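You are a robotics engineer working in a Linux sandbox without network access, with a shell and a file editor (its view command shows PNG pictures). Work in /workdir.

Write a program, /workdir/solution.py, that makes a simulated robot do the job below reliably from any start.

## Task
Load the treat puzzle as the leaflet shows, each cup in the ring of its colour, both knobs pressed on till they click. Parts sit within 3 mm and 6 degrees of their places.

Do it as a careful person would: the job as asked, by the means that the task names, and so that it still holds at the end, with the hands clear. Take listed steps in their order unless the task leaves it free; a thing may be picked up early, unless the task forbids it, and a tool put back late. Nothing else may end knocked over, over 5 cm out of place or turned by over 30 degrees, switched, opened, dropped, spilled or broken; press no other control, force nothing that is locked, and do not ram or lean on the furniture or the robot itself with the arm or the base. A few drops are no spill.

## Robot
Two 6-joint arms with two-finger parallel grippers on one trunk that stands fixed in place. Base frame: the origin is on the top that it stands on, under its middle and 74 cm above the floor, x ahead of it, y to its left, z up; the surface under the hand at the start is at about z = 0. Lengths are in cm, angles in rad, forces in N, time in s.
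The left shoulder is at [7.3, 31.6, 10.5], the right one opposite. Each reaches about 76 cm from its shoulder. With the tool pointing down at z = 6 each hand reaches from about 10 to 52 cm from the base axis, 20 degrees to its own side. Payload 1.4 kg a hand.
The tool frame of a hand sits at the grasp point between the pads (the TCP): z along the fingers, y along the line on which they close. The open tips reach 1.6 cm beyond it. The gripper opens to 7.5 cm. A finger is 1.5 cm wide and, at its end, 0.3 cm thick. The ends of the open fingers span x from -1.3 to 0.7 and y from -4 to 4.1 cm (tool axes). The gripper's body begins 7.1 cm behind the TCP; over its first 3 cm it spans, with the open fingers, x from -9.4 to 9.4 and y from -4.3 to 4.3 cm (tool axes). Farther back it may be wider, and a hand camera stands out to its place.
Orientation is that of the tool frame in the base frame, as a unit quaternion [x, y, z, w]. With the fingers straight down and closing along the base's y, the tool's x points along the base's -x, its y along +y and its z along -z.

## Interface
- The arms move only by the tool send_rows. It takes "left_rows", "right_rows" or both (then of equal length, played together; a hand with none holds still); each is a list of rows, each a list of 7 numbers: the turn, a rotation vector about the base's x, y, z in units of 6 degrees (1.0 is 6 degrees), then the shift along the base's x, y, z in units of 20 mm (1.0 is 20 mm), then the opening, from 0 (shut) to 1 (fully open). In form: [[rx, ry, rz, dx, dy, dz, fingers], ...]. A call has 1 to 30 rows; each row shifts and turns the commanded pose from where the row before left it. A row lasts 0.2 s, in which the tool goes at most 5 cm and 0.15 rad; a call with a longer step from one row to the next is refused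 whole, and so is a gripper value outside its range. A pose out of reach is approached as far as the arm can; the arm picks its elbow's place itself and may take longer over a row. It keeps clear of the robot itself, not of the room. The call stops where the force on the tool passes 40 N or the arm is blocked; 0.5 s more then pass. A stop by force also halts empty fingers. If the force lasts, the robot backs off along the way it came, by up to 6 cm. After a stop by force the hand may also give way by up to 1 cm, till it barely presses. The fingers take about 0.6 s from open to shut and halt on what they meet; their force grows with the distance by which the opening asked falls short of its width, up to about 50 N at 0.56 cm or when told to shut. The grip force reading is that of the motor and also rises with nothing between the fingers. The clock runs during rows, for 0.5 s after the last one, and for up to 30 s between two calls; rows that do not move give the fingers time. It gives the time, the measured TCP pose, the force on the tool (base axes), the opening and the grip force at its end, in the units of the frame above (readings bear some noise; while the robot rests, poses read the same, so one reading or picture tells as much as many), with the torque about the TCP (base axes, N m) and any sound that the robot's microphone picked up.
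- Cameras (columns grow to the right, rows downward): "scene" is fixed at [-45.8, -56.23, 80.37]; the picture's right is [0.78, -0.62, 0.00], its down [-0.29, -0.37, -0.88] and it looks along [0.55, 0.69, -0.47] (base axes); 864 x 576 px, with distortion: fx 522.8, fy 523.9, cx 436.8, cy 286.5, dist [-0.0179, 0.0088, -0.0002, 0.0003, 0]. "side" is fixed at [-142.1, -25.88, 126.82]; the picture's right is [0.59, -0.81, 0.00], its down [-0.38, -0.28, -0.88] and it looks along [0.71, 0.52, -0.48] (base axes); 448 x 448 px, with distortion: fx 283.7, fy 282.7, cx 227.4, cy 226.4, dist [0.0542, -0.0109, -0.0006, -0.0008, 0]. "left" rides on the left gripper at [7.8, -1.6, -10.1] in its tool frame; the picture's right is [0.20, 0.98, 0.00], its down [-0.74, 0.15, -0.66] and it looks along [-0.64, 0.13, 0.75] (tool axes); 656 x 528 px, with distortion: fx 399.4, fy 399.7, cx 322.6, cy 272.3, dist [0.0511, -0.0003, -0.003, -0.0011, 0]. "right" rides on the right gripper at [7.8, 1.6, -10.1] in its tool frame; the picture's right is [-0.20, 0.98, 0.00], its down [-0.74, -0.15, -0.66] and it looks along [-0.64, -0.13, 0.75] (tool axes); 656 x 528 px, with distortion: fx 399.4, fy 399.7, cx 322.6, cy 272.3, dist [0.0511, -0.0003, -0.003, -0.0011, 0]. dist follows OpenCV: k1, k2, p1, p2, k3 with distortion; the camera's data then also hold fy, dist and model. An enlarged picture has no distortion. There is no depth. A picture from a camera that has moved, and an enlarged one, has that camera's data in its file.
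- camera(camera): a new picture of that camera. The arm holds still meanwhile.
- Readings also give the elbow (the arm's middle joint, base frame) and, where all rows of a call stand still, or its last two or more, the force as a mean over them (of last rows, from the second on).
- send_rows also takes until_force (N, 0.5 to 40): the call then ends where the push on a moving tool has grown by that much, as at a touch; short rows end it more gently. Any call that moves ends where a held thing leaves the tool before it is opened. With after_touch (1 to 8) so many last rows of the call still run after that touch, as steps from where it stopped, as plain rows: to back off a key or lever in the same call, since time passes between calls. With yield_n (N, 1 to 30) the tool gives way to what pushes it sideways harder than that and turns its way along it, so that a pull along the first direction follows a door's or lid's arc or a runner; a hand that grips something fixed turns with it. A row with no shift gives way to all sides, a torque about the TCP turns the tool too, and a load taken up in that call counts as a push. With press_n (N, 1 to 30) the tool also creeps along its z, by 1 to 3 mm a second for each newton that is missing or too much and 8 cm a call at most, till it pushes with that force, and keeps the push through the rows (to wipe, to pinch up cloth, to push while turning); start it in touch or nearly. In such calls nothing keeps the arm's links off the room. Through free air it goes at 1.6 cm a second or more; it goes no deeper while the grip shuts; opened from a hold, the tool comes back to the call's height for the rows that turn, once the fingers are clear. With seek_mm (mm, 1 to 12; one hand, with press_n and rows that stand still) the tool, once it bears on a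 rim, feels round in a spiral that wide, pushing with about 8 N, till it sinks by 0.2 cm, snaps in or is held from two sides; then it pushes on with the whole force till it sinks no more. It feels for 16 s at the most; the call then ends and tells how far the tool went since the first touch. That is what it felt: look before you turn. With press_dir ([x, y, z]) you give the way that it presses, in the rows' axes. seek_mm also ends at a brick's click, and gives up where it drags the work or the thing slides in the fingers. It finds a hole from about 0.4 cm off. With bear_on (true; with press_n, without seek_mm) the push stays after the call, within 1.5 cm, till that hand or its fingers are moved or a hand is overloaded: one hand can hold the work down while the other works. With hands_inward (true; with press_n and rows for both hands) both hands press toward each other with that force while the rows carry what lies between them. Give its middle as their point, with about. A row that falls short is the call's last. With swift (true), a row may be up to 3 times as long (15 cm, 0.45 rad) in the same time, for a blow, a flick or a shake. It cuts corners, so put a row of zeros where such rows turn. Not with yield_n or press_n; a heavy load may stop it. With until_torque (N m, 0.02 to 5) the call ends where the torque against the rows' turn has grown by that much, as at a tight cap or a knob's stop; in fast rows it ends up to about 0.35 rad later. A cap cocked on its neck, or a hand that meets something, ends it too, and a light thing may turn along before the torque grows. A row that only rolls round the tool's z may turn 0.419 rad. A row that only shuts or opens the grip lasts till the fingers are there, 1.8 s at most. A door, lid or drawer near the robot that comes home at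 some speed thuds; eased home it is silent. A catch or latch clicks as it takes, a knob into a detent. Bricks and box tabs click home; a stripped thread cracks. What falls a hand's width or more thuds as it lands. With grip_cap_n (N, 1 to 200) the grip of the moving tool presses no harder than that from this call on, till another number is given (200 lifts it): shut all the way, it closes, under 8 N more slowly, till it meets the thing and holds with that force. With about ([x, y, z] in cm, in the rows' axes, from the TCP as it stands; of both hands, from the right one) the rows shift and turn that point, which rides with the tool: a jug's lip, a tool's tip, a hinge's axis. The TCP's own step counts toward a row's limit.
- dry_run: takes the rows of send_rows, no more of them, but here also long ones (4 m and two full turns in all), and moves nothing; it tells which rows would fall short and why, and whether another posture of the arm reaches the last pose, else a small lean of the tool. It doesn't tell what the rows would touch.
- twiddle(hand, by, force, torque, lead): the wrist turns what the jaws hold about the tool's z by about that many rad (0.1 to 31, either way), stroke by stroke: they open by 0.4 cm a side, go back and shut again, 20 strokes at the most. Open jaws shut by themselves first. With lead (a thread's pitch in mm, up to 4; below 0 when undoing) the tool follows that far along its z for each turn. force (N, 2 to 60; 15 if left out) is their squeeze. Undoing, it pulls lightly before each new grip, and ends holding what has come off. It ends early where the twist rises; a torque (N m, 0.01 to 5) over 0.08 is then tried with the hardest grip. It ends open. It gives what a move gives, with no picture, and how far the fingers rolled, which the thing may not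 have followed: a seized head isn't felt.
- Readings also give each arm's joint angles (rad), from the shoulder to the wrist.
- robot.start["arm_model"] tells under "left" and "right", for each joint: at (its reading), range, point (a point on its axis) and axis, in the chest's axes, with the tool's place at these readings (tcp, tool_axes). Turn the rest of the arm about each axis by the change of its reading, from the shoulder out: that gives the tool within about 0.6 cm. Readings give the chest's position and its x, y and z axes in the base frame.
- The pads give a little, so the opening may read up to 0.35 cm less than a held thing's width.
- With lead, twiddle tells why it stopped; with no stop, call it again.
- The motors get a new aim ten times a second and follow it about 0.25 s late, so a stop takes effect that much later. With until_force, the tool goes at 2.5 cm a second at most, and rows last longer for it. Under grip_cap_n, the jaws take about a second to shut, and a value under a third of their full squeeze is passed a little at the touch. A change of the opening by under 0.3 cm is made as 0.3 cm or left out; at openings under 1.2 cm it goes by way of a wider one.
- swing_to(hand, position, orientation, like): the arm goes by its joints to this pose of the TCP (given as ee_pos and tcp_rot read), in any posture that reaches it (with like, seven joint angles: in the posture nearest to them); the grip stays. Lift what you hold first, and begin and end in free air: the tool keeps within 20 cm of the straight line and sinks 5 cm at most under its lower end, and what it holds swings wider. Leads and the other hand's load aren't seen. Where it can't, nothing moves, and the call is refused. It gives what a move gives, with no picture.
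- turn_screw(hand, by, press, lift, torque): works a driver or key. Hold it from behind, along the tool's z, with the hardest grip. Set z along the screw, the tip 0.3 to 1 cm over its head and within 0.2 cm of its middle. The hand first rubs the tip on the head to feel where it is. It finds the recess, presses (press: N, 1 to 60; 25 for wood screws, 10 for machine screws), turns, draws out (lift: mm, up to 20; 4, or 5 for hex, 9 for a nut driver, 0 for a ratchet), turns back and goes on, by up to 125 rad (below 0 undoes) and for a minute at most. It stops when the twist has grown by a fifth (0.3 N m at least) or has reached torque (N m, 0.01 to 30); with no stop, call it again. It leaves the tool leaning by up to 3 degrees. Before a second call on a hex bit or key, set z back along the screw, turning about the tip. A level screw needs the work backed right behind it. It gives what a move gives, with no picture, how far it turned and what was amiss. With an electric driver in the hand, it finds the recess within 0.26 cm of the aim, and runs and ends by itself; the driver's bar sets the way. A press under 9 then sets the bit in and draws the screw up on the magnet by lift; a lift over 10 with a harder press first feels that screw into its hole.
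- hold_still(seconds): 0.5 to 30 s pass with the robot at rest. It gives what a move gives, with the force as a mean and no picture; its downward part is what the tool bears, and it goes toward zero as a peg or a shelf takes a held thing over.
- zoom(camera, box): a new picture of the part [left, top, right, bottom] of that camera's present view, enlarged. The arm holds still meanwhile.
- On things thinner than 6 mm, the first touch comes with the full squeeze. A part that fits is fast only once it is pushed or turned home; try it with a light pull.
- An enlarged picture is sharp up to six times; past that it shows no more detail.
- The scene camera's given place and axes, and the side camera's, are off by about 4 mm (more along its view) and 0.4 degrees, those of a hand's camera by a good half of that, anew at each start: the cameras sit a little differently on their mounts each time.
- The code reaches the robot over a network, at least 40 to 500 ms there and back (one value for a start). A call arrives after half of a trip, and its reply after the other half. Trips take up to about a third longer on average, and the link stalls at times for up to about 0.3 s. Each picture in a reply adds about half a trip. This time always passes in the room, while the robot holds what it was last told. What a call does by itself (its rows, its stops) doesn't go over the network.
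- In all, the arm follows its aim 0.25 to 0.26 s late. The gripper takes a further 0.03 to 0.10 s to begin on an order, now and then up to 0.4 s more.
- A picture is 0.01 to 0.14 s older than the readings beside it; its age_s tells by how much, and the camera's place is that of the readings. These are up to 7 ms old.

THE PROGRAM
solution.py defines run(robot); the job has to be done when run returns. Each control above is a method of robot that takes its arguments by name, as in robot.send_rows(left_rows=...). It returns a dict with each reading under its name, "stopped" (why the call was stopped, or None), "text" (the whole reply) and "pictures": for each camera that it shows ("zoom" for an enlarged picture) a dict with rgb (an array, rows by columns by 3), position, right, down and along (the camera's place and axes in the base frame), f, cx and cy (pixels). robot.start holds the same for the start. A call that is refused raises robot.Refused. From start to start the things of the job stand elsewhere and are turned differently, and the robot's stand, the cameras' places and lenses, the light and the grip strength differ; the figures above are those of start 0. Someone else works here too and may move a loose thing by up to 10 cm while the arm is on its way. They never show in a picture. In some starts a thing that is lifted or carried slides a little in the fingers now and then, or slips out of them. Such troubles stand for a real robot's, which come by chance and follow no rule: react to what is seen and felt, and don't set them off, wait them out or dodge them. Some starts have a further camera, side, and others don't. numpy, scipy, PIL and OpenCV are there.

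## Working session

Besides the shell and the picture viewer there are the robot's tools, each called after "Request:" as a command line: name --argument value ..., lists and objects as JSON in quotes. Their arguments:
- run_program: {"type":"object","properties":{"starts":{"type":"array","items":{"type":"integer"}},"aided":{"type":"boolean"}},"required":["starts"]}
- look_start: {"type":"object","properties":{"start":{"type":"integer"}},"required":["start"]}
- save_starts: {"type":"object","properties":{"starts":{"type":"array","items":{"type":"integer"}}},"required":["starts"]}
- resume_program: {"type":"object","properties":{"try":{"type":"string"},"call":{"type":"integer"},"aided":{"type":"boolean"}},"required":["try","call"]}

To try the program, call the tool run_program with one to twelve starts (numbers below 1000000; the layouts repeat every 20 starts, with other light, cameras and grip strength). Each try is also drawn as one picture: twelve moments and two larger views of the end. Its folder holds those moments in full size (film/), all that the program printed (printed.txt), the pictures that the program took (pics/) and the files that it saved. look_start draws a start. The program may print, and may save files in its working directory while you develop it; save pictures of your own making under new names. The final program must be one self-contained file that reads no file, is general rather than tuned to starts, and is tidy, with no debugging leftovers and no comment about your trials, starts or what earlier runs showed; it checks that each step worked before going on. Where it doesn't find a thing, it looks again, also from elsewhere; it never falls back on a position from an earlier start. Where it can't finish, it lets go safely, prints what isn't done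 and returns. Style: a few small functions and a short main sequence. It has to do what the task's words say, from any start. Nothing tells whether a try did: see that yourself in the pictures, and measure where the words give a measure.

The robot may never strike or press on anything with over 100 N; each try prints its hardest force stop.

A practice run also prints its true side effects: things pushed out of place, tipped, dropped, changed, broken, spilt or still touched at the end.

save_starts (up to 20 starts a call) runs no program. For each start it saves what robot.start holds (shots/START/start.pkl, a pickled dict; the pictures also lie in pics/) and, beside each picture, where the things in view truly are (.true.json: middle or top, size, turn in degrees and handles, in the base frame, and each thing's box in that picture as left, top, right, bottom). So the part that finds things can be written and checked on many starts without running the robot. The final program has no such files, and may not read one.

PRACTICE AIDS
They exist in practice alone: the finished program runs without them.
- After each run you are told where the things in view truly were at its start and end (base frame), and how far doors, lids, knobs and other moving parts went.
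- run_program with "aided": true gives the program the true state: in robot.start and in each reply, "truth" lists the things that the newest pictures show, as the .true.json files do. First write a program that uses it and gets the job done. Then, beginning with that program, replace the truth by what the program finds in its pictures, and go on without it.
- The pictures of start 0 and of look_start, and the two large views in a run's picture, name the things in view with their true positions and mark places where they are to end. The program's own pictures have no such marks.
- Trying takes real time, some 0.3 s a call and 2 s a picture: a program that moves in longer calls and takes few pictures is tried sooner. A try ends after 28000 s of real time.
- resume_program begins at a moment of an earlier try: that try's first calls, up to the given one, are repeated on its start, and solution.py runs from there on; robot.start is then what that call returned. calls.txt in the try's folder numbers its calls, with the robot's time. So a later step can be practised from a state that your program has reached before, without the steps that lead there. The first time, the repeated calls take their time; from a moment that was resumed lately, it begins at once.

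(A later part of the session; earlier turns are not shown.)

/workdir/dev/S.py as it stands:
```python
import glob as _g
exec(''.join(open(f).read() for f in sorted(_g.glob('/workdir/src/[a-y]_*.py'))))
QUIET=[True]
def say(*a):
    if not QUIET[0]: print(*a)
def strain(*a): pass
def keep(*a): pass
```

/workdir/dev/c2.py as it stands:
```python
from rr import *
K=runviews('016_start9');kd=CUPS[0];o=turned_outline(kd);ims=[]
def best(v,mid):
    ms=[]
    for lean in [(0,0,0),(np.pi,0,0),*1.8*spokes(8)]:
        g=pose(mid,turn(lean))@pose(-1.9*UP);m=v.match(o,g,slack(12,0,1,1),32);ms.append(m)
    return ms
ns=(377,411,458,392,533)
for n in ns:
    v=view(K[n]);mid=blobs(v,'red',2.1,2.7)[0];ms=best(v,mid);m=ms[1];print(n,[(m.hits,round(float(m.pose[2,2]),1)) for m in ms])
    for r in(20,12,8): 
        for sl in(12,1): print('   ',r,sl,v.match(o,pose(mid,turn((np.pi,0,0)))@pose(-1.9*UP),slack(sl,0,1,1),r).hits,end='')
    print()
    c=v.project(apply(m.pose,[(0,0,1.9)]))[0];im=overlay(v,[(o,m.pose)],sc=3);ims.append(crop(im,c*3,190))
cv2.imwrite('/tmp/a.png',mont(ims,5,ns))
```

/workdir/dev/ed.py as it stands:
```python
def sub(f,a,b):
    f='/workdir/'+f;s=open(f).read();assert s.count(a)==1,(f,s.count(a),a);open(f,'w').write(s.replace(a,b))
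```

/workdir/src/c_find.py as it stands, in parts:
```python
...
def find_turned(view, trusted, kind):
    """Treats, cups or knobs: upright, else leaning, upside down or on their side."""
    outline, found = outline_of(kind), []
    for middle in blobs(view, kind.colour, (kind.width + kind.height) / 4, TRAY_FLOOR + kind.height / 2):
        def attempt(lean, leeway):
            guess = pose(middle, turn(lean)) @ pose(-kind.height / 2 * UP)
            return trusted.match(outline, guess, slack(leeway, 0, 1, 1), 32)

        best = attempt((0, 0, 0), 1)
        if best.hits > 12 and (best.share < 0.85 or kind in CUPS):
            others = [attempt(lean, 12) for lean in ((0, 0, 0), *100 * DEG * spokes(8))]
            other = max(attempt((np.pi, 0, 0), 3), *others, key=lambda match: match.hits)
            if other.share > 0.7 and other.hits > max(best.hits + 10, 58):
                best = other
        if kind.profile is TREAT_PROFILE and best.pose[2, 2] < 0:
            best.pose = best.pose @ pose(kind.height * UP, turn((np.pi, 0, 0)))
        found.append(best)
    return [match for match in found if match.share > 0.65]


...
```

View /tmp/a.png

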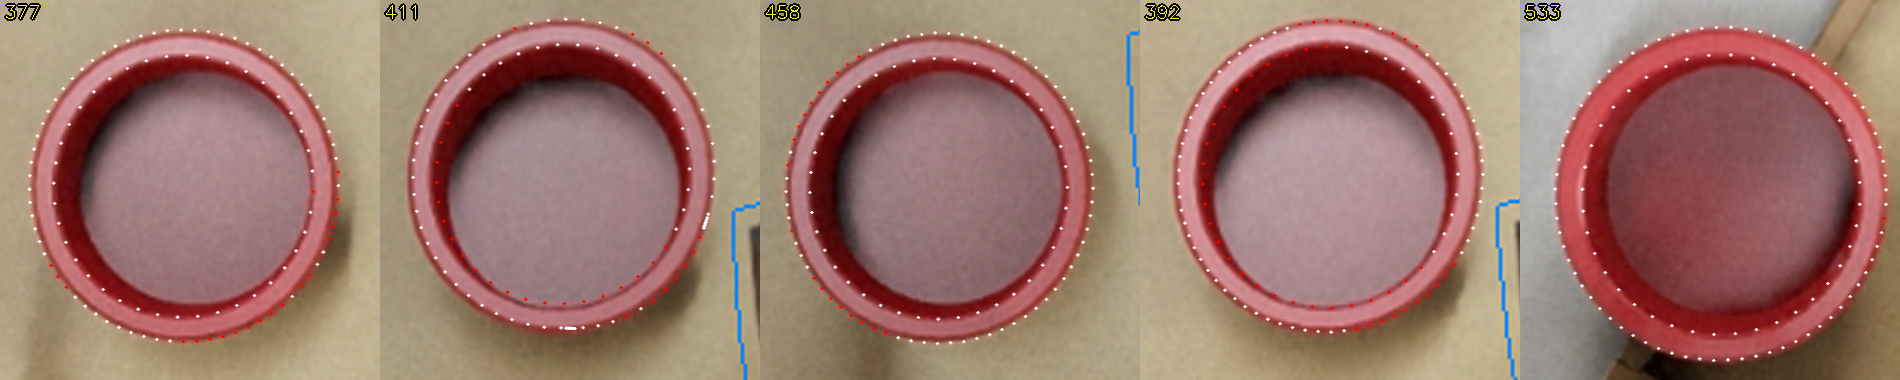

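```bash
cd /workdir/dev; python3 - <<'E'
from ed import sub
sub('src/c_find.py','attempt((np.pi, 0, 0), 3)','attempt((np.pi, 0, 0), 1)')
E
sed -i 's/for r in(20,12,8)/for r in(32,20,12,8)/' c2.py; ls -la S.py; ./build.sh dev/hooks.py; python3 c2.py; time python3 e9.py 016_start9 016_start5 | cut -c1-220
```

```text
-rw-r--r-- 1 agent agent 197 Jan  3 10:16 S.py
377 [(70, 1.0), (92, -1.0), (33, -0.3), (43, -0.4), (47, -0.4), (42, -0.4), (38, -0.3), (81, -0.9), (50, -0.2), (39, -0.2)]
    32 12 92    32 1 92    20 12 97    20 1 99    12 12 97    12 1 100    8 12 92    8 1 98
411 [(71, 1.0), (80, -1.0), (43, -0.4), (48, -0.4), (45, -0.4), (40, -0.3), (34, -0.3), (41, -0.2), (36, -0.3), (45, -0.3)]
    32 12 80    32 1 86    20 12 81    20 1 86    12 12 57    12 1 86    8 12 87    8 1 85
458 [(62, 1.0), (93, -1.0), (58, -0.3), (44, -0.4), (45, -0.5), (40, -0.4), (50, -0.3), (40, -0.2), (38, -0.2), (59, -0.7)]
    32 12 93    32 1 96    20 12 79    20 1 95    12 12 98    12 1 99    8 12 100    8 1 102
392 [(54, 1.0), (67, -1.0), (44, -0.4), (48, -0.4), (36, -0.4), (40, -0.3), (39, -0.2), (34, -0.2), (40, -0.3), (33, -0.3)]
    32 12 67    32 1 86    20 12 70    20 1 86    12 12 72    12 1 86    8 12 76    8 1 85
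533 [(72, 1.0), (111, -1.0), (34, -0.4), (26, -0.3), (32, -0.4), (61, -0.9), (40, -0.3), (34, -0.4), (42, -0.4), (33, -0.6)]
    32 12 111    32 1 109    20 12 111    20 1 109    12 12 111    12 1 108    8 12 111    8 1 109
start9 358 0.6s old 3 new 3 red [ 28.4 -20.5   4.1]L-1.00
start9 362 1.2s old 1 new 2 red [ 28.5 -20.6   4.3]L-1.00
start9 366 1.4s old 1 new 2 red [ 28.5 -20.6   4.3]L-1.00
start9 369 0.6s old 3 new 3 red [ 28.4 -20.5   4.2]L-1.00
start9 373 0.7s old 2 new 3 red [ 28.  -20.7   4.3]L-1.00
start9 377 0.7s old 2 new 3 red [ 27.9 -20.7   4.2]L-1.00
start9 387 0.4s old 2 new 2 red [ 27.7 -21.6   4.5]L-1.00
start9 392 0.6s old 0 new 1 red [ 27.9 -20.5   3.8]L-1.00
start9 396 0.6s old 0 new 1 red [ 27.9 -20.6   3.9]L-1.00
start9 406 0.4s old 2 new 2 red [ 27.8 -21.8   4.3]L-1.00
start9 411 0.6s old 0 new 1 red [ 27.9 -20.6   3.8]L-1.00
start9 415 0.7s old 0 new 1 red [ 27.8 -20.6   3.8]L-1.00
start9 425 0.4s old 2 new 2 red [ 27.8 -21.6   4.5]L-1.00
start9 430 0.5s old 0 new 1 red [ 27.9 -20.6   3.9]L-1.00
start9 434 0.5s old 0 new 1 red [ 27.9 -20.6   3.8]L-1.00
start9 444 0.4s old 2 new 2 red [ 27.9 -21.8   4.3]L-1.00
start9 449 0.7s old 2 new 2 red [ 28.2 -20.4   4. ]L-0.93
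start9 453 0.7s old 3 new 3 red [ 28.2 -20.5   4. ]L-0.93
start9 458 0.6s old 2 new 3 red [ 28.2 -20.7   4.4]L-1.00
start9 462 0.7s old 2 new 3 red [ 28.2 -20.8   4.4]L-1.00
start9 465 0.6s old 3 new 3 red [ 28.4 -20.4   4.1]L-1.00
start9 469 2.1s old 2 new 2 red [ 28.5 -20.7   4.4]L-1.00
start9 494 0.7s old 2 new 3 red [ 38.3 -19.1   3.3]L-0.33
start9 497 0.5s old 2 new 2 red [ 38.6 -18.8   3.1]L-0.33
start9 506 0.5s old 2 new 2 red [ 38.3 -18.9   3.4]L-0.31
start9 529 1.1s old 1 new 1 red [43.6 -8.8  4.9]L-1.00
start9 533 0.3s old 1 new 1 red [43.2 -8.7  5. ]L-1.00
start9 537 0.3s old 1 new 1 red [43.2 -8.9  5. ]L-1.00
start9 541 1.1s old 0 new 1 red [43.5 -9.   4.8]L-1.00
real	0m40.965s
user	0m49.604s
sys	0m0.335s
```

```bash
cd /workdir/dev; cat mock.py; time python3 mock.py 5 9 2>&1 | tail -20
```

```text
"""Kinematic stand-in for the robot, to exercise the program's logic offline."""
from util import *
from t3 import layout
import sys,time,os
RGB=dict(teal=(50,160,155),red=(170,35,35),yellow=(185,160,30),blue=(45,85,160),purple=(120,55,155),liver=(120,75,58),mint=(95,145,60),orange=(215,120,35))
class Refused(Exception): pass
class Mock:
    Refused=Refused
    def __init__(s,n,trouble=None):
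        s.rng=r=np.random.default_rng(n);tb=layout(n%20);s.base,s.things=tb.base,tb.loose;s.trouble=trouble;s.calls=s.pics=0;s.bumps=[]
        bone=tb.of_kind(BONE)[0];s.trays=[shifted(bone.pose,(-7.8,0,-.8)),pose((30,s.base[1,3]+28,0))]
        for k in KINDS:
            while len(tb.of_kind(k))<sum(a is k for a,_ in STEPS):
                p=apply(s.trays[k not in CUPS],(*r.uniform(-9,3,2),.8))
                if clearance(p[None],tb.pillars())>3: s.things.append(Thing(k,pose(p)))
        s.a={h:dict(aim=pose(FOOT[h]+(33.6,0,12.5),hand_turn(0)),gap=7.5,held=None,err=np.r_[r.normal(size=3)*.035],off=np.r_[r.normal(size=2)*.5,-.5]) for h in FOOT}
        for h,a in s.a.items(): a['q']=joints_at(h,a['aim']);a['T']=a['aim']
        s.st=pickle.load(open('/workdir/shots/0/start.pkl','rb'))
        s.mount={h:inv(pose(s.st[h+'_ee_pos'],Rotation.from_quat(s.st[h+'_tcp_rot']).as_matrix()))@campose(s.st['pictures'][h]) for h in FOOT}
        s.start=s.reply();s.start['pictures']={h:s.camera(h)['pictures'][h] for h in FOOT}
    def true(s,h):
        a=s.a[h];T=a['T'];A=turn(UP*heading(T[:3,3]-FOOT[h]));return pose(T[:3,3]+A@a['off'],turn(A@a['err'])@T[:3,:3])
    def reply(s,stopped=None,text=''):
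        r=dict(stopped=stopped,text=text,t=s.calls,pictures={})
        for h,a in s.a.items(): r|={h+'_ee_pos':a['T'][:3,3].round(2),h+'_tcp_rot':Rotation.from_matrix(a['T'][:3,:3]).as_quat().round(3),h+'_finger_gap':a['gap'],h+'_joint angles':[0]*7,h+'_wrist_force':[0,0,a.get('f',0)],h+'_grasp_force':0}
        return r
    def aims(s,k):
        h='left' if 'left_rows' in k else 'right';T=s.a[h]['aim'];assert 0<len(k[h+'_rows'])<=30
        for r in k[h+'_rows']:
            r=np.array(r);assert np.isfinite(r).all();T=pose(T[:3,3]+2*r[3:6],turn(r[:3]*6*DEG)@T[:3,:3]);yield h,T,r
    def ok(s,h,T):
        j=joints_at(h,T);return j[2]>.01 and j[2]<2.81 and (abs(j[3:]-WRIST_MIDDLES)<WRIST_LIMITS+.04).all() and norm(apply(T,gripper_points(7.5))[:,:2],axis=1).min()>4
    def dry_run(s,**k):
        s.calls+=1;return dict(text='every row is in reach' if all(s.ok(h,T) for h,T,_ in s.aims(k)) else 'would fall short')
    def swing_to(s,hand,position,orientation,like):
        s.calls+=1;s.a[hand]['aim']=pose(position,Rotation.from_quat(orientation).as_matrix());s.a[hand]['f']=0;return s.reply()
    def hold_still(s,seconds): return s.reply()
    def floor(s,t,force=0):
        p=apply(inv(s.base),t.middle)
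        if (abs(p[:2])<PLATE_HALF).all():
            for k,seat in STEPS:
                d=apart(p,np.array(seat))
                if k.profile==t.kind.profile and d<1.2: return seat[2]+(k.entry if d>.25 else .25*(k is KNOB and not getattr(t,'home',0)))
            return PLATE_TOP
        return .8*any((abs(apply(inv(T),t.middle)[:2])<12.5).all() for T in s.trays)
    def rest(s,t):
        m=t.middle;z=t.pose[:3,2];goal=UP*np.sign(z[2]) if abs(z[2])>.68 else z*(1,1,0)/norm(z[:2])
        t.pose=pose(m,turn(swing(z,goal))@t.pose[:3,:3])@pose(-t.kind.height/2*UP);t.pose=shifted(t.pose,(s.floor(t)-t.points()[:,2].min())*UP)
    def send_rows(s,**k):
        s.calls+=1;text=''
        if 'seek_mm' in k:
            h='left' if 'left_rows' in k else 'right';a=s.a[h];t=a['held'][0];d=min([(apply(s.base,x)-t.middle)*(1,1,0) for kd,x in STEPS if kd is t.kind],key=norm)
            if norm(d)<.5: a['aim']=a['T']=shifted(a['T'],d-t.kind.entry*UP);a['q']=joints_at(h,a['T']);s.bumps.append(('seek',s.calls,round(norm(d),2)))
        for h,T,r in list(s.aims(k)):
            if norm(r[:3])*6*DEG>.15 or norm(r[3:6])>2.5 or not 0<=r[6]<=1: raise Refused(f'row too long {r}')
        for h,T,r in list(s.aims(k)):
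            a=s.a[h];a['aim']=T;a['f']=0
            if s.ok(h,T):
                q=joints_at(h,pose(T[:3,3].round(1),T[:3,:3]));w=FRICTION*1.3;a['q']=np.clip(a['q'],q-w,q+w);a['T']=tool_at(h,a['q'])
            else: text='hand out of reach';a['aim']=a['T'];s.bumps.append(('reach',s.calls,T[:3,3].round()))
            o=r[6]*7.5
            if a['held']:
                t,G=a['held'];t.pose=s.true(h)@G;d=s.floor(t)-t.points()[:,2].min()
                if t.kind is KNOB and s.floor(t)<4.9 and s.floor(t)>4.5 and max(5*d,k.get('press_n',0))>15: t.home=1;text='heard: snap';d=s.floor(t)-t.points()[:,2].min();a['T']=shifted(a['T'],d*UP);a['f']=max(0,5*d)
                elif d>0: a['T']=shifted(a['T'],d*UP);a['f']=5*d
                t.pose=s.true(h)@G
                if o>t.kind.width: a['held']=None;a['gap']=o;s.rest(t)
            else:
                for t in sorted(s.things,key=lambda t:-t.kind.width):
                    G=inv(s.true(h))@t.pose;m=apply(inv(s.true(h)),t.middle)
                    if o<t.kind.width<a['gap'] and abs(m[0])<(6 if t.kind is BONE else 1.2) and abs(m[1])<(a['gap']-t.kind.width)/2+.2 and apply(s.true(h),TIP*UP)[2]<t.points()[:,2].max()-.2:
                        G=pose(m*(1,0,1),turn(swing(G[:3,2],G[:3,2]*(1,0,1)/norm(G[[0,2],2])))@G[:3,:3])@pose(-t.kind.height/2*UP);a['held']=(t,G);o=t.kind.width-.1;break
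                a['gap']=o
            tb=Table();tb.base=s.base;tb.loose=[t for t in s.things if not(a['held'] and t is a['held'][0])];P=tb.pillars();P=P[P[:,2]!=RING_OUTER]
            if clearance(apply(s.true(h),gripper_points(round(a['gap'],1))),P)<-.25: s.bumps.append(('bump',s.calls,T[:3,3].round()))
            if s.trouble and (x:=s.trouble(s,h)): return s.reply(x,x)
        return s.reply(None,text)
    def camera(s,camera):
        s.calls+=1;s.pics+=1;h=camera;T=s.true(h);C=T@s.mount[h];K=np.array([[400,0,323],[0,400,272],[0,0,1.]]);im=np.full((528*2,656*2,3),175,np.uint8);eye=C[:3,3]
        def poly(P,c,hull=True):
            x=apply(inv(C),P)
            if x[:,2].min()<.5: return
            x=x@K.T;x=np.int32((x[:,:2]/x[:,2:]*2+.5)*16)
            cv2.fillPoly(im,[cv2.convexHull(x) if hull else x],[int(v) for v in c],8,4)
        def slab(F,hx,hy,z,c):
            for i in np.linspace(-1,1,5)[:-1]:
                for j in np.linspace(-1,1,5)[:-1]: poly(apply(F,[((i+a)*hx,(j+b)*hy,k) for a in(0,.5) for b in(0,.5) for k in(0.38,z)]),c)
        for F in s.trays: slab(F,12.5,12.5,.8,(165,135,85))
        slab(s.base,*PLATE_HALF,1.77,RGB['teal']);L=[]
        for c,(x,y) in RINGS.items():
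            sp=spokes(32)
            for i in range(32): L.append((apply(s.base,[(x,y,z)+r*sp[j] for j in(i-1,i) for r in(2.5,2.9) for z in(1.8,2.52)]),RGB[c],True))
        def draw_all(L):
            for P,c,hl in sorted(L,key=lambda l:-norm(l[0].mean(0)-eye)): poly(P,c,hl)
        low=[t for t in s.things if t.kind in(LIVER,MINT) and t.middle[2]<3];draw_all(L+[(t.points(),RGB[t.kind.colour],True) for t in low])
        b=[t for t in s.things if t.kind is BONE][0];on=apart(b.middle,s.base[:3,3])<.5 and b.pose[2,3]<3
        def bone():
            top=np.array([(x,y,0) for x,y in BONE_QUARTER]);top=np.vstack([top,top[::-1]*(-1,1,1)]);top=np.vstack([top,-top])
            for z in np.linspace(0,2.6,6): poly(apply(b.pose,top+z*UP),(200,200,195) if z>2.5 else(135,120,105),False)
            for x in(-8.8,8.8): poly(apply(b.pose,(x,0,2.6)+BONE_HOLE*spokes(20)),(50,45,40))
        if on: bone()
        for x in(-8.8,8.8): poly(apply(s.base,np.vstack([(x,0,z)+.47*spokes(12) for z in(4.4 if on else 1.8,5.5)])),(35,120,118))
        if not on: bone()
        draw_all([(t.points(),np.array(RGB[t.kind.colour])*(.85 if t.kind in CUPS else 1),True) for t in s.things if t not in low and t is not b])
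        for c in finger_corners(s.a[h]['gap']):
            c=c if c[0,2]<-4 else c[::-1];poly(apply(T,np.vstack([c,c[-1]+(-4,0,-4),c[0]+(0,0,-2)])),(45,45,47),False)
        im=cv2.GaussianBlur(cv2.resize(im,(656,528),interpolation=cv2.INTER_AREA),(0,0),.7);C=s.a[h]['T']@s.mount[h];s.last=im
        return dict(text='',pictures={h:dict(rgb=im,f=400,cx=323,cy=272,position=C[:3,3],right=C[:3,0],down=C[:3,1],along=C[:3,2])})
    def result(s):
        return [k.name for k,seat in STEPS if not any(t.kind is k and norm(t.middle-apply(s.base,seat+k.height/2*UP))<.3 and (t.pose[2,2]>.99 or k in(LIVER,MINT) and abs(t.pose[2,2])>.99) for t in s.things)]
S._Spy=lambda r:r;S.truth_check=lambda *a:None
def trial(n,trouble=None):
    m=Mock(n,trouble);t=time.time();f=open(f'/tmp/mock{n}.log','w');S.say=lambda *a:print(f'#{m.calls}',*a,file=f,flush=True)
    def tc(part,base):
        e=apply(inv(base),part.middle);t=min([apply(inv(m.base),t.middle) for t in m.things if t.kind is part.kind],key=lambda t:norm(t-e));S.say('      truth: est-true mm',10*(e-t))
    S.truth_check=tc;os.system(f'rm -rf /tmp/mp{n};mkdir /tmp/mp{n}');S.keep=lambda a:cv2.imwrite(f'/tmp/mp{n}/{m.calls}.png',m.last[...,::-1])
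    S.run(m);b={x[1]:x for x in m.bumps};print(n,'missing',m.result(),'calls',m.calls,'pics',m.pics,'bumps',list(b.values())[:4],f'{time.time()-t:.0f}s',flush=True);return m
if __name__=='__main__':
    np.set_printoptions(precision=1)
    for n in sys.argv[1:]: trial(int(n))
Trying again: the purple cup needs another grip
Trying again: out of reach
The puzzle is loaded.
5 missing [] calls 647 pics 113 bumps [('reach', 525, array([ 6., -8.,  6.])), ('seek', 596, np.float64(0.43)), ('seek', 633, np.float64(0.32))] 39s
Trying again: out of reach
The puzzle is loaded.
9 missing [] calls 630 pics 119 bumps [('reach', 320, array([ 8., -4., 11.])), ('reach', 322, array([ 6., -8., 11.])), ('seek', 578, np.float64(0.35)), ('seek', 616, np.float64(0.35))] 37s
real	1m17.165s
user	1m15.489s
sys	0m1.136s
```

Request:
run_program --starts '[9]' --aided true

```text
start 9: the program ran to its end; ended at 818 s after 628 calls; force stops 0; side effects: none; picture: runs/017_start9/film.png
truly, at the start (base frame, cm): puzzle base middle [21.6, 10.0, 2.9], turned -178.0 degrees; mint treat middle [37.7, 43.4, 1.6], turned -89.0 degrees; liver treat middle [40.3, 35.8, 1.6], turned -156.0 degrees; mint treat middle [32.2, 39.4, 1.6], turned -100.0 degrees; liver treat middle [21.1, 30.5, 1.6], turned 8.0 degrees; mint treat middle [34.0, 32.4, 1.6], turned -3.0 degrees; liver treat middle [21.2, 43.8, 1.6], turned -100.0 degrees; mint treat middle [20.5, 37.5, 1.6], turned -124.0 degrees; hiding cup middle [29.0, -11.4, 2.7], turned -47.0 degrees; hiding cup middle [32.2, -26.1, 2.7], turned 177.0 degrees; hiding cup middle [4.0, -11.0, 1.9], turned -53.0 degrees; hiding cup middle [22.0, -14.0, 2.7], turned -178.0 degrees; bone cover middle [39.1, -17.5, 2.1], turned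 -88.0 degrees; lock knob middle [26.5, 25.8, 2.1], turned 55.0 degrees; lock knob middle [20.4, 25.0, 2.1], turned 159.0 degrees; treat parts board middle [30.8, 35.7, 0.6], turned -89.0 degrees
truly, at the end (base frame, cm): puzzle base middle [21.6, 10.1, 2.9], turned -178.0 degrees; hiding cup middle [26.4, 3.5, 3.7], turned 0.0 degrees; hiding cup middle [26.0, 16.7, 3.7], turned -121.0 degrees; hiding cup middle [16.8, 16.5, 3.7], turned -5.0 degrees; hiding cup middle [17.1, 3.3, 3.7], turned -180.0 degrees; bone cover middle [21.6, 10.0, 3.1], turned -178.0 degrees; lock knob middle [12.8, 9.8, 5.7], turned 43.0 degrees; lock knob middle [30.4, 10.3, 5.7], turned 27.0 degrees; treat parts board middle [30.7, 35.7, 0.6], turned -89.0 degrees; cup parts board middle [31.3, -17.8, 0.6], turned -88.0 degrees
Trying again: the mint treat has moved
Trying again: the purple cup has slipped
The puzzle is loaded.
```

```bash
cd /workdir; grep -E "PLAN|SETBACK|STRAIN|SLID|NOTE|LOOK" runs/017_start9/log.txt | cut -c1-170
```

```text
#5 8s LOOK left [24.  0.] [21.9  3.4]
#9 17s LOOK right [20.8  9.4] [16.5 -1.9]
#13 29s LOOK left [11.   9.4] [14.3 11.7]
#16 36s LOOK left [24.  22.4] [21.2 19.5]
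#19 36s PLAN liver treat True left 0.2 tilt 0 [39.6 35.9  3.9] 75 [26.4 10.2  4. ] -117
#54 84s PLAN liver treat True left 0.1 tilt 0 [21.3 43.6  3.7] 45 [21.1  9.3  4. ] -12
#88 136s LOOK left [37.  48.4] [35.3 44.8]
#91 139s LOOK left [50.  48.4] [31.5 40.7]
#94 142s LOOK left [24.  35.4] [23.7 31.4]
#100 142s PLAN liver treat True left -0.0 tilt 0 [21.2 31.1  3.1] 30 [16.9  9.1  4. ] -12
#143 191s PLAN mint treat True left -0.1 tilt 0 [20.2 37.7  3.3] 45 [25.4 16.2  4. ] -102
#177 238s PLAN mint treat True left -0.3 tilt 0 [31.7 39.7  3.4] 15 [16.4 15.7  4. ] -57
#183 249s SETBACK the mint treat has moved
#189 254s PLAN mint treat True left -0.3 tilt 0 [24.4 45.1  3.2] 45 [16.4 15.7  4. ] -57
#220 294s PLAN mint treat True left 0.2 tilt 0 [33.9 33.   3. ] 0 [26.1  3.1  4. ] 48
#255 338s PLAN mint treat True left 0.1 tilt 0 [37.  43.6  3.3] 75 [17.   2.4  4. ] 33
#292 390s LOOK left [24.   9.4] [21.4 12.4]
#295 393s LOOK left [37.   9.4] [33.7 11.6]
#299 404s LOOK right [11.  -3.6] [14.4 -5.7]
#302 409s LOOK right [37.  -3.6] [34.  -6.2]
#305 412s LOOK right [ 24.  -16.6] [ 20.8 -19. ]
#309 419s LOOK left [24.  35.4] [23.7 31.4]
#313 427s LOOK left [ 11.  -16.6] [16.7 -6. ]
#316 431s LOOK left [50.   9.4] [31.9 17.9]
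#320 438s LOOK right [50.  -3.6] [ 32.8 -13.9]
#323 438s PLAN bone True right 1.8 tilt -7 [ 39.  -17.6   3.2] 93 [21.5  9.4  4.4] 3
#373 500s PLAN red cup True right 2.6 tilt -24 [ 31.2 -26.8   3.8] 0 [25.6 16.8  4.6] 62
#424 551s PLAN yellow cup True left -0.1 tilt 0 [  3.8 -10.6   2.7] 0 [16.6 17.   4.5] 48
#453 596s PLAN blue cup True right 0.0 tilt -8 [ 28.9 -11.5   3.2] 45 [26.7  3.2  4.6] 93
#490 642s PLAN purple cup True right -0.1 tilt -8 [ 20.8 -14.8   4.3] 45 [17.   3.5  4.6] 62
#502 661s NOTE send_rows ['stopped in row 5 (right hand): the held thing left the tool; the commanded pose is now the measured one']
#503 662s SETBACK the purple cup has slipped
#509 665s PLAN purple cup True right -0.0 tilt -8 [ 21.5 -13.6   3.3] 75 [17.   3.3  4.6] 61
#541 706s PLAN knob True left 0.0 tilt 0 [20.1 25.5  3.4] 0 [30.2 10.9  6.7] -133
#581 758s NOTE send_rows ['heard: snap']
#587 762s PLAN knob True left -0.1 tilt 0 [26.5 25.9  2.9] -15 [12.3  8.8  6.6] -27
#617 804s NOTE send_rows ['heard: snap']
```

View /workdir/runs/017_start9/film.png

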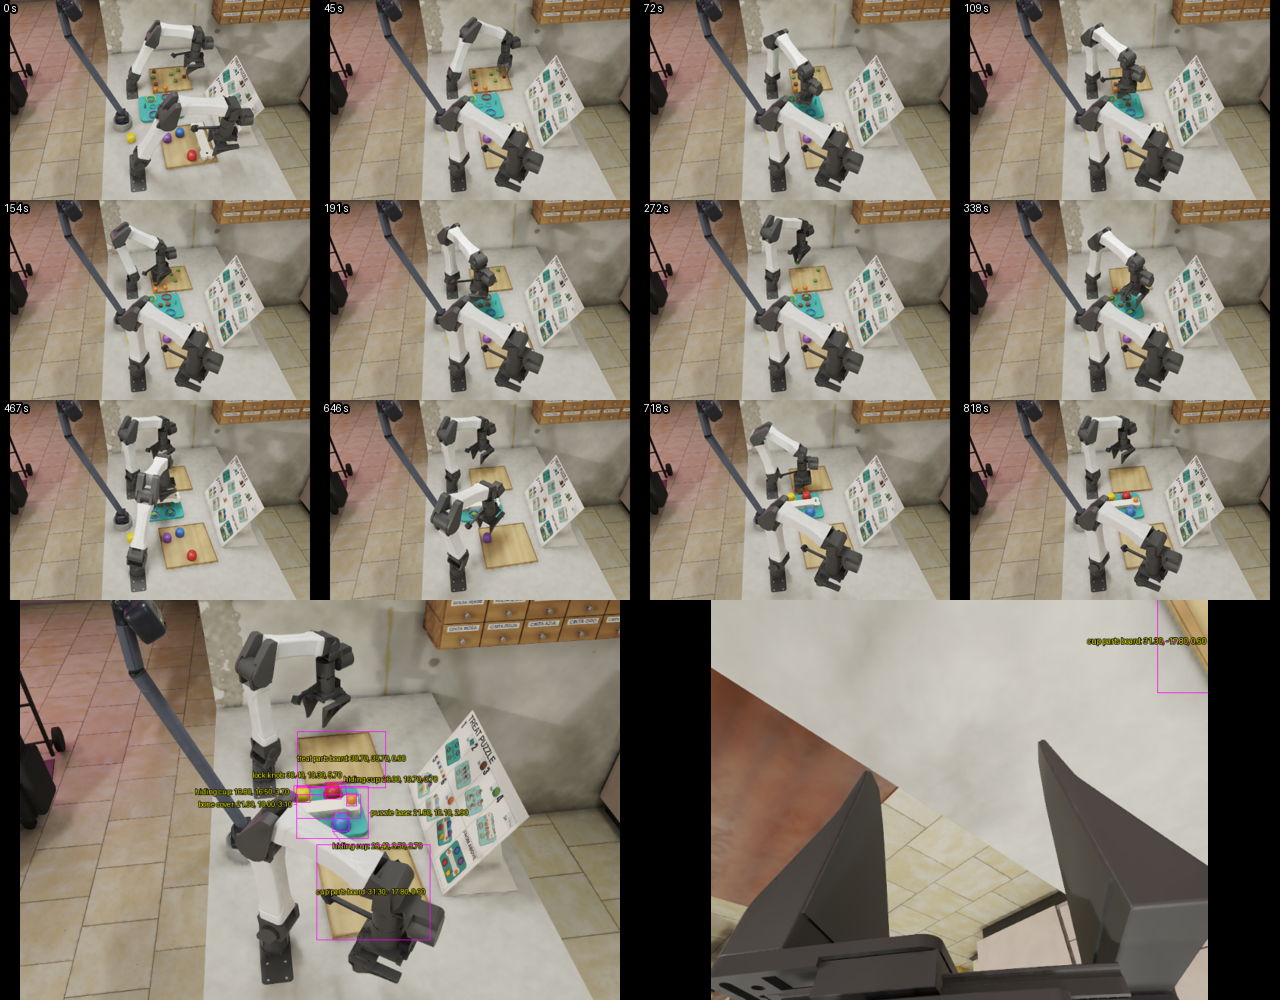

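Request:
run_program --starts '[111,112,114,118,101,102,108,110]'

```text
start 111: the program ran to its end; ended at 767 s after 515 calls; force stops 0; side effects: none; picture: runs/018_start111/film.png
truly, at the start (base frame, cm): puzzle base middle [21.5, 13.8, 2.9], turned 89.0 degrees; mint treat middle [41.1, 43.8, 1.6], turned -139.0 degrees; mint treat middle [40.3, 35.7, 1.6], turned -3.0 degrees; liver treat middle [22.5, 36.1, 1.6], turned -146.0 degrees; mint treat middle [33.6, 42.4, 1.6], turned 8.0 degrees; liver treat middle [27.4, 34.5, 1.6], turned -9.0 degrees; mint treat middle [23.3, 43.0, 1.6], turned -90.0 degrees; hiding cup middle [26.7, -14.1, 2.7], turned 89.0 degrees; hiding cup middle [32.0, -21.2, 2.7], turned -83.0 degrees; hiding cup middle [11.3, -14.7, 1.9], turned -30.0 degrees; hiding cup middle [24.3, -22.2, 2.7], turned -83.0 degrees; bone cover middle [39.4, -15.3, 2.1], turned -83.0 degrees; lock knob middle [25.9, 48.2, 2.1], turned 74.0 degrees; lock knob middle [37.1, 50.7, 2.1], turned 134.0 degrees; treat parts board middle [30.5, 43.0, 0.6], turned -90.0 degrees; cup parts board middle [31.7, -16.2, 0.6], turned -83.0 degrees
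truly, at the end (base frame, cm): puzzle base middle [21.5, 13.8, 2.9], turned 89.0 degrees; hiding cup middle [14.8, 9.1, 3.7], turned 88.0 degrees; hiding cup middle [28.0, 9.1, 3.7], turned -70.0 degrees; hiding cup middle [28.1, 18.3, 3.7], turned -91.0 degrees; hiding cup middle [14.9, 18.4, 3.7], turned -25.0 degrees; bone cover middle [21.5, 13.7, 3.1], turned -90.0 degrees; lock knob middle [21.4, 5.0, 5.7], turned 72.0 degrees; lock knob middle [21.6, 22.6, 5.7], turned 13.0 degrees; treat parts board middle [30.5, 43.0, 0.6], turned -90.0 degrees; cup parts board middle [31.7, -16.2, 0.6], turned -83.0 degrees; mane ring middle [21.3, -40.7, -18.6], turned -90.0 degrees; poodle neck middle [33.0, -41.3, -17.6], turned -90.0 degrees; head parts board middle [30.5, -32.5, -19.6], turned -90.0 degrees; tail pompon middle [40.5, -35.5, -18.4], turned -90.0 degrees; puzzle leaflet middle [59.6, 20.3, 13.3], turned -88.0 degrees
The puzzle is loaded.

start 112: the program ran to its end; ended at 749 s after 544 calls; force stops 0; side effects: none; picture: runs/018_start112/film.png
truly, at the start (base frame, cm): puzzle base middle [31.3, 3.9, 2.9], turned -94.0 degrees; mint treat middle [38.7, 42.3, 1.6], turned -121.0 degrees; liver treat middle [30.9, 25.5, 1.6], turned -177.0 degrees; mint treat middle [25.8, 22.8, 1.6], turned -115.0 degrees; liver treat middle [41.2, 33.3, 1.6], turned 113.0 degrees; mint treat middle [26.0, 42.6, 1.6], turned -169.0 degrees; liver treat middle [17.2, 18.7, 0.8], turned -91.0 degrees; mint treat middle [36.7, 25.6, 1.6], turned 72.0 degrees; hiding cup middle [31.2, -19.0, 2.7], turned -90.0 degrees; hiding cup middle [31.0, -26.4, 2.7], turned 53.0 degrees; hiding cup middle [12.7, -16.9, 1.9], turned 175.0 degrees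; hiding cup middle [23.3, -14.9, 2.7], turned 136.0 degrees; bone cover middle [39.5, -24.0, 2.1], turned -90.0 degrees; lock knob middle [23.8, 38.1, 2.1], turned 83.0 degrees; lock knob middle [25.6, 29.0, 2.1], turned 175.0 degrees; cup parts board middle [31.7, -24.0, 0.6], turned -90.0 degrees
truly, at the end (base frame, cm): puzzle base middle [31.3, 3.9, 2.9], turned -94.0 degrees; mint treat middle [37.5, -1.2, 2.6], turned -23.0 degrees; liver treat middle [31.6, 8.3, 2.6], turned 115.0 degrees; mint treat middle [38.2, 8.0, 2.6], turned 134.0 degrees; liver treat middle [31.3, 3.8, 2.6], turned 45.0 degrees; mint treat middle [25.0, 8.9, 2.6], turned 109.0 degrees; liver treat middle [30.9, -0.6, 2.6], turned -140.0 degrees; mint treat middle [24.3, -0.2, 2.6], turned 109.0 degrees; hiding cup middle [38.2, 8.0, 3.7], turned 101.0 degrees; hiding cup middle [24.9, 8.9, 3.7], turned 64.0 degrees; hiding cup middle [24.4, -0.3, 3.7], turned 141.0 degrees; hiding cup middle [37.5, -1.2, 3.7], turned 132.0 degrees; bone cover middle [31.2, 4.0, 3.1], turned -94.0 degrees; lock knob middle [30.7, -4.9, 5.7], turned 45.0 degrees; lock knob middle [31.9, 12.7, 5.7], turned 110.0 degrees; treat parts board middle [30.5, 33.0, 0.6], turned -90.0 degrees
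The puzzle is loaded.

start 114: the program ran to its end; ended at 875 s after 649 calls; force stops 0; side effects: none; picture: runs/018_start114/film.png
truly, at the start (base frame, cm): puzzle base middle [24.4, 28.0, 2.9], turned -178.0 degrees; mint treat middle [39.8, 62.8, 1.6], turned -146.0 degrees; liver treat middle [40.5, 53.0, 1.6], turned 48.0 degrees; mint treat middle [41.5, 36.0, 0.8], turned -46.0 degrees; liver treat middle [20.0, 62.5, 1.6], turned 163.0 degrees; mint treat middle [32.6, 47.3, 1.6], turned -101.0 degrees; liver treat middle [35.7, 57.3, 1.6], turned 8.0 degrees; mint treat middle [21.0, 52.4, 1.6], turned 173.0 degrees; hiding cup middle [20.3, 11.2, 1.9], turned -152.0 degrees; hiding cup middle [32.0, -6.1, 2.7], turned 10.0 degrees; hiding cup middle [9.3, 1.4, 1.9], turned -25.0 degrees; hiding cup middle [7.4, -9.8, 1.9], turned 66.0 degrees; bone cover middle [39.3, -2.7, 2.1], turned -87.0 degrees; lock knob middle [25.0, 61.6, 2.1], turned -118.0 degrees; lock knob middle [26.4, 43.6, 2.1], turned -27.0 degrees; treat parts board middle [31.4, 53.7, 0.6], turned -86.0 degrees
truly, at the end (base frame, cm): puzzle base middle [27.4, 28.1, 2.9], turned -178.0 degrees; hiding cup middle [32.2, 21.6, 3.7], turned -16.0 degrees; hiding cup middle [31.7, 34.9, 3.7], turned 87.0 degrees; hiding cup middle [22.6, 34.4, 3.7], turned -114.0 degrees; hiding cup middle [23.1, 21.2, 3.7], turned -143.0 degrees; bone cover middle [27.4, 28.1, 3.1], turned 3.0 degrees; lock knob middle [25.0, 61.1, 2.1], turned -118.0 degrees; lock knob middle [36.2, 28.4, 5.7], turned -159.0 degrees; treat parts board middle [31.4, 53.7, 0.6], turned -86.0 degrees; puzzle leaflet middle [59.2, 18.2, 13.3], turned -87.0 degrees; cup parts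 board middle [31.5, -3.2, 0.6], turned -87.0 degrees
Trying again: the yellow cup needs another grip
Trying again: the yellow cup needs another grip
Stopped: the knob is down but has not clicked. Not fitted: knob

start 118: the program ran to its end; ended at 2509 s after 3753 calls; force stops 0; side effects: none; picture: runs/018_start118/film.png
truly, at the start (base frame, cm): puzzle base middle [33.2, 3.5, 2.9], turned -92.0 degrees; mint treat middle [41.2, 35.0, 1.6], turned 13.0 degrees; liver treat middle [34.7, 30.0, 1.6], turned 23.0 degrees; mint treat middle [39.6, 25.5, 1.6], turned 165.0 degrees; liver treat middle [35.9, 37.6, 1.6], turned 132.0 degrees; mint treat middle [23.1, 32.4, 1.6], turned -160.0 degrees; liver treat middle [23.5, 18.0, 0.8], turned 98.0 degrees; mint treat middle [28.6, 23.0, 1.6], turned 16.0 degrees; hiding cup middle [27.2, -15.9, 2.7], turned -106.0 degrees; hiding cup middle [24.9, -33.1, 2.7], turned 5.0 degrees; hiding cup middle [14.4, -15.3, 1.9], turned 60.0 degrees; bone cover middle [38.3, -24.0, 2.1], turned -90.0 degrees; lock knob middle [23.1, 40.5, 2.1], turned -90.0 degrees; lock knob middle [34.3, 22.4, 2.1], turned 67.0 degrees; treat parts board middle [30.5, 33.0, 0.6], turned -90.0 degrees; cup parts board middle [30.5, -24.0, 0.6], turned -90.0 degrees
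truly, at the end (base frame, cm): puzzle base middle [33.2, 3.5, 2.9], turned -92.0 degrees; mint treat middle [39.7, -1.4, 2.6], turned -50.0 degrees; liver treat middle [33.4, 7.9, 2.6], turned -24.0 degrees; mint treat middle [40.0, 7.9, 2.6], turned 132.0 degrees; liver treat middle [33.2, 3.5, 2.6], turned 55.0 degrees; mint treat middle [26.5, -0.8, 2.6], turned 167.0 degrees; liver treat middle [33.1, -0.8, 2.6], turned 125.0 degrees; mint treat middle [26.6, 8.4, 2.6], turned -18.0 degrees; hiding cup middle [27.2, -15.9, 2.7], turned -106.0 degrees; hiding cup middle [26.7, 8.4, 3.7], turned 46.0 degrees; hiding cup middle [14.6, -24.9, 1.9], turned 95.0 degrees; hiding cup middle [14.4, -15.3, 1.9], turned 60.0 degrees; bone cover middle [33.2, 3.6, 3.1], turned -92.0 degrees; lock knob middle [23.1, 40.5, 2.1], turned -90.0 degrees; lock knob middle [34.3, 22.4, 2.1], turned 67.0 degrees; treat parts board middle [30.5, 33.0, 0.6], turned -90.0 degrees
Trying again: the liver treat has slipped
Trying again: the liver treat has moved
Trying again: the liver treat needs another grip
Trying again: the yellow cup has slipped
Trying again: the yellow cup is not where it was seen
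Trying again: no way to take the yellow cup
Trying again: no way to take the yellow cup
Trying again: no way to take the yellow cup
Trying again: no way to take the yellow cup
Trying again: the yellow cup is not where it was seen
Trying again: no way to take the yellow cup
Trying again: no way to take the yellow cup
Trying again: no way to take the yellow cup
Trying again: no way to take the yellow cup
Trying again: no way to take the yellow cup
Trying again: no way to take the yellow cup
Trying again: no way to take the yellow cup
Trying again: no way to take the yellow cup
Trying again: no way to take the yellow cup
Trying again: no way to take the yellow cup
Trying again: no way to take the yellow cup
Trying again: no way to take the yellow cup
Trying again: no way to take the yellow cup
Stopped: the yellow cup could not be fitted. Not fitted: yellow cup, blue cup, purple cup, knob, knob

start 101: the program ran to its end; ended at 1041 s after 632 calls; force stops 0; side effects: none; picture: runs/018_start101/film.png
truly, at the start (base frame, cm): puzzle base middle [23.8, 13.2, 2.9], turned 178.0 degrees; mint treat middle [39.1, 49.0, 1.6], turned 89.0 degrees; liver treat middle [30.0, 50.3, 1.6], turned 73.0 degrees; mint treat middle [35.3, 42.3, 1.6], turned -37.0 degrees; liver treat middle [43.5, 27.4, 0.8], turned 127.0 degrees; mint treat middle [28.0, 44.8, 1.6], turned -10.0 degrees; liver treat middle [29.4, 35.5, 1.6], turned -11.0 degrees; mint treat middle [23.3, 43.0, 1.6], turned -90.0 degrees; hiding cup middle [30.0, -9.0, 2.7], turned -90.0 degrees; hiding cup middle [30.2, -19.0, 2.7], turned -90.0 degrees; hiding cup middle [20.9, -13.1, 2.7], turned -25.0 degrees; hiding cup middle [10.3, -13.8, 1.9], turned 26.0 degrees; bone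 cover middle [38.3, -14.0, 2.1], turned -90.0 degrees; lock knob middle [20.6, 48.1, 2.1], turned 21.0 degrees; lock knob middle [21.1, 33.7, 2.1], turned -2.0 degrees; treat parts board middle [30.5, 43.0, 0.6], turned -90.0 degrees
truly, at the end (base frame, cm): puzzle base middle [23.8, 13.2, 2.9], turned 178.0 degrees; mint treat middle [18.9, 6.7, 2.6], turned 40.0 degrees; liver treat middle [23.8, 13.2, 2.6], turned 13.0 degrees; mint treat middle [19.5, 19.9, 2.6], turned -116.0 degrees; mint treat middle [28.2, 6.4, 2.6], turned 11.0 degrees; liver treat middle [28.1, 13.0, 2.6], turned -149.0 degrees; mint treat middle [28.7, 19.6, 2.6], turned 116.0 degrees; hiding cup middle [28.2, 6.3, 3.7], turned -1.0 degrees; hiding cup middle [28.7, 19.7, 3.7], turned -23.0 degrees; hiding cup middle [19.5, 20.0, 3.7], turned -28.0 degrees; hiding cup middle [18.9, 6.7, 3.7], turned 41.0 degrees; bone cover middle [23.8, 13.2, 3.1], turned -1.0 degrees; lock knob middle [32.6, 12.9, 5.7], turned -162.0 degrees; lock knob middle [15.0, 13.4, 5.7], turned -79.0 degrees; treat parts board middle [30.5, 43.0, 0.6], turned -90.0 degrees; cup parts board middle [30.5, -14.0, 0.6], turned -90.0 degrees
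Trying again: the liver treat has moved
Trying again: the liver treat has slipped
Trying again: the mint treat has slipped
Trying again: the red cup has moved
Trying again: the blue cup is not where it was seen
Trying again: the knob needs another grip
The puzzle is loaded.

start 102: the program ran to its end; ended at 936 s after 529 calls; force stops 0; side effects: none; picture: runs/018_start102/film.png
truly, at the start (base frame, cm): puzzle base middle [20.9, 9.2, 2.9], turned -100.0 degrees; mint treat middle [38.3, 39.0, 1.6], turned -134.0 degrees; liver treat middle [36.2, 32.5, 1.6], turned 96.0 degrees; mint treat middle [23.9, 27.4, 1.6], turned 129.0 degrees; liver treat middle [26.6, 32.7, 1.6], turned 12.0 degrees; mint treat middle [42.8, 21.3, 0.8], turned -65.0 degrees; liver treat middle [30.7, 30.2, 1.6], turned -90.0 degrees; mint treat middle [23.3, 38.0, 1.6], turned -90.0 degrees; hiding cup middle [30.6, -12.6, 2.7], turned 143.0 degrees; hiding cup middle [28.6, -25.4, 2.7], turned 73.0 degrees; hiding cup middle [13.9, -11.7, 1.9], turned -118.0 degrees; hiding cup middle [20.8, -24.5, 2.7], turned 29.0 degrees; bone cover middle [37.3, -23.1, 2.1], turned -98.0 degrees; lock knob middle [28.9, 37.4, 2.1], turned -149.0 degrees; cup parts board middle [29.6, -21.9, 0.6], turned -98.0 degrees; treat parts board middle [30.5, 38.0, 0.6], turned -90.0 degrees
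truly, at the end (base frame, cm): puzzle base middle [20.9, 9.2, 2.9], turned -100.0 degrees; mint treat middle [28.2, 12.5, 2.6], turned 83.0 degrees; liver treat middle [21.6, 13.5, 2.6], turned 44.0 degrees; mint treat middle [13.7, 5.8, 2.6], turned 150.0 degrees; liver treat middle [20.8, 9.2, 2.6], turned -42.0 degrees; mint treat middle [26.6, 3.4, 2.6], turned -134.0 degrees; liver treat middle [20.1, 4.9, 2.6], turned -172.0 degrees; mint treat middle [15.3, 15.0, 2.6], turned -174.0 degrees; hiding cup middle [28.2, 12.6, 3.7], turned 86.0 degrees; hiding cup middle [15.3, 14.9, 3.7], turned 29.0 degrees; hiding cup middle [13.5, 5.8, 3.7], turned -177.0 degrees; hiding cup middle [26.6, 3.6, 3.7], turned -175.0 degrees; bone cover middle [20.9, 9.2, 3.1], turned -100.0 degrees; lock knob middle [22.5, 17.9, 5.7], turned -142.0 degrees; lock knob middle [19.3, 0.5, 5.7], turned -129.0 degrees; treat parts board middle [30.5, 38.0, 0.6], turned -90.0 degrees
Trying again: the liver treat has moved
The puzzle is loaded.

start 108: the program ran to its end; ended at 1028 s after 682 calls; force stops 0; side effects: none; picture: runs/018_start108/film.png
truly, at the start (base frame, cm): puzzle base middle [30.0, 6.8, 2.9], turned 1.0 degrees; mint treat middle [38.8, 40.6, 1.6], turned 0.0 degrees; liver treat middle [39.5, 28.9, 1.6], turned 37.0 degrees; mint treat middle [34.1, 25.0, 1.6], turned 175.0 degrees; liver treat middle [20.2, 36.1, 1.6], turned 15.0 degrees; mint treat middle [28.1, 36.5, 1.6], turned 92.0 degrees; liver treat middle [34.6, 33.4, 1.6], turned -50.0 degrees; mint treat middle [20.2, 31.1, 1.6], turned 1.0 degrees; hiding cup middle [29.5, -18.3, 2.7], turned -82.0 degrees; hiding cup middle [31.1, -28.2, 2.7], turned -82.0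 degrees; hiding cup middle [20.7, -15.9, 2.7], turned -128.0 degrees; hiding cup middle [22.6, -31.9, 2.7], turned 51.0 degrees; bone cover middle [38.4, -22.1, 2.1], turned -82.0 degrees; lock knob middle [22.1, 40.9, 2.1], turned -90.0 degrees; lock knob middle [29.4, 25.6, 2.1], turned -65.0 degrees; treat parts board middle [29.4, 33.4, 0.6], turned -90.0 degrees
truly, at the end (base frame, cm): puzzle base middle [30.0, 6.8, 2.9], turned 1.0 degrees; mint treat middle [34.5, 13.4, 2.6], turned -100.0 degrees; liver treat middle [25.7, 6.7, 2.6], turned -4.0 degrees; mint treat middle [25.1, 13.2, 2.6], turned 149.0 degrees; liver treat middle [34.5, 6.9, 2.6], turned -39.0 degrees; mint treat middle [25.7, 0.1, 2.6], turned 67.0 degrees; liver treat middle [30.0, 6.8, 2.6], turned -76.0 degrees; mint treat middle [34.8, 0.2, 2.6], turned -69.0 degrees; hiding cup middle [25.2, 13.2, 3.7], turned -53.0 degrees; hiding cup middle [25.5, 0.0, 3.7], turned -20.0 degrees; hiding cup middle [34.7, 0.2, 3.7], turned -81.0 degrees; hiding cup middle [34.4, 13.4, 3.7], turned 143.0 degrees; bone cover middle [30.0, 6.8, 3.1], turned -179.0 degrees; lock knob middle [21.2, 6.6, 5.7], turned -149.0 degrees; lock knob middle [38.8, 7.0, 5.7], turned -104.0 degrees; treat parts board middle [29.4, 33.4, 0.6], turned -90.0 degrees
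Trying again: the liver treat needs another grip
Trying again: the liver treat needs another grip
Trying again: the liver treat is not where it was seen
Trying again: the liver treat is not where it was seen
Trying again: the bone is not where it was seen
Trying again: the red cup is not where it was seen
The puzzle is loaded.

start 110: the program ran to its end; ended at 935 s after 604 calls; force stops 0; side effects: none; picture: runs/018_start110/film.png
truly, at the start (base frame, cm): puzzle base middle [29.5, 9.6, 2.9], turned 18.0 degrees; mint treat middle [40.0, 47.8, 1.6], turned -147.0 degrees; liver treat middle [35.2, 44.8, 1.6], turned -7.0 degrees; mint treat middle [20.8, 35.6, 1.6], turned 55.0 degrees; liver treat middle [27.7, 30.1, 1.6], turned -104.0 degrees; mint treat middle [32.4, 39.4, 1.6], turned -145.0 degrees; liver treat middle [32.3, 33.2, 1.6], turned 10.0 degrees; mint treat middle [37.4, 36.5, 1.6], turned 9.0 degrees; hiding cup middle [26.4, -13.8, 2.7], turned 148.0 degrees; hiding cup middle [30.7, -26.6, 2.7], turned -91.0 degrees; hiding cup middle [12.4, -16.5, 1.9], turned -105.0 degrees; hiding cup middle [23.0, -23.5, 2.7], turned -1.0 degrees; bone cover middle [38.9, -21.8, 2.1], turned -91.0 degrees; lock knob middle [25.6, 44.3, 2.1], turned -70.0 degrees; lock knob middle [27.3, 35.3, 2.1], turned 124.0 degrees; cup parts board middle [31.1, -21.6, 0.6], turned -91.0 degrees
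truly, at the end (base frame, cm): puzzle base middle [29.5, 9.6, 2.9], turned 18.0 degrees; mint treat middle [23.1, 14.3, 2.6], turned 141.0 degrees; liver treat middle [33.5, 11.0, 2.6], turned -168.0 degrees; mint treat middle [31.8, 17.2, 2.6], turned -61.0 degrees; liver treat middle [29.5, 9.6, 2.6], turned -131.0 degrees; mint treat middle [35.7, 4.7, 2.6], turned 54.0 degrees; liver treat middle [25.3, 8.2, 2.6], turned -1.0 degrees; mint treat middle [27.1, 1.9, 2.6], turned 28.0 degrees; hiding cup middle [23.0, 14.5, 3.7], turned 168.0 degrees; hiding cup middle [27.1, 1.8, 3.7], turned -27.0 degrees; hiding cup middle [35.7, 4.7, 3.7], turned -69.0 degrees; hiding cup middle [31.8, 17.3, 3.7], turned 47.0 degrees; bone cover middle [29.5, 9.6, 3.1], turned -162.0 degrees; lock knob middle [37.9, 12.2, 5.7], turned -143.0 degrees; lock knob middle [21.1, 6.9, 5.7], turned 95.0 degrees; treat parts board middle [30.2, 37.7, 0.6], turned -88.0 degrees
Trying again: the mint treat has moved
The puzzle is loaded.
```

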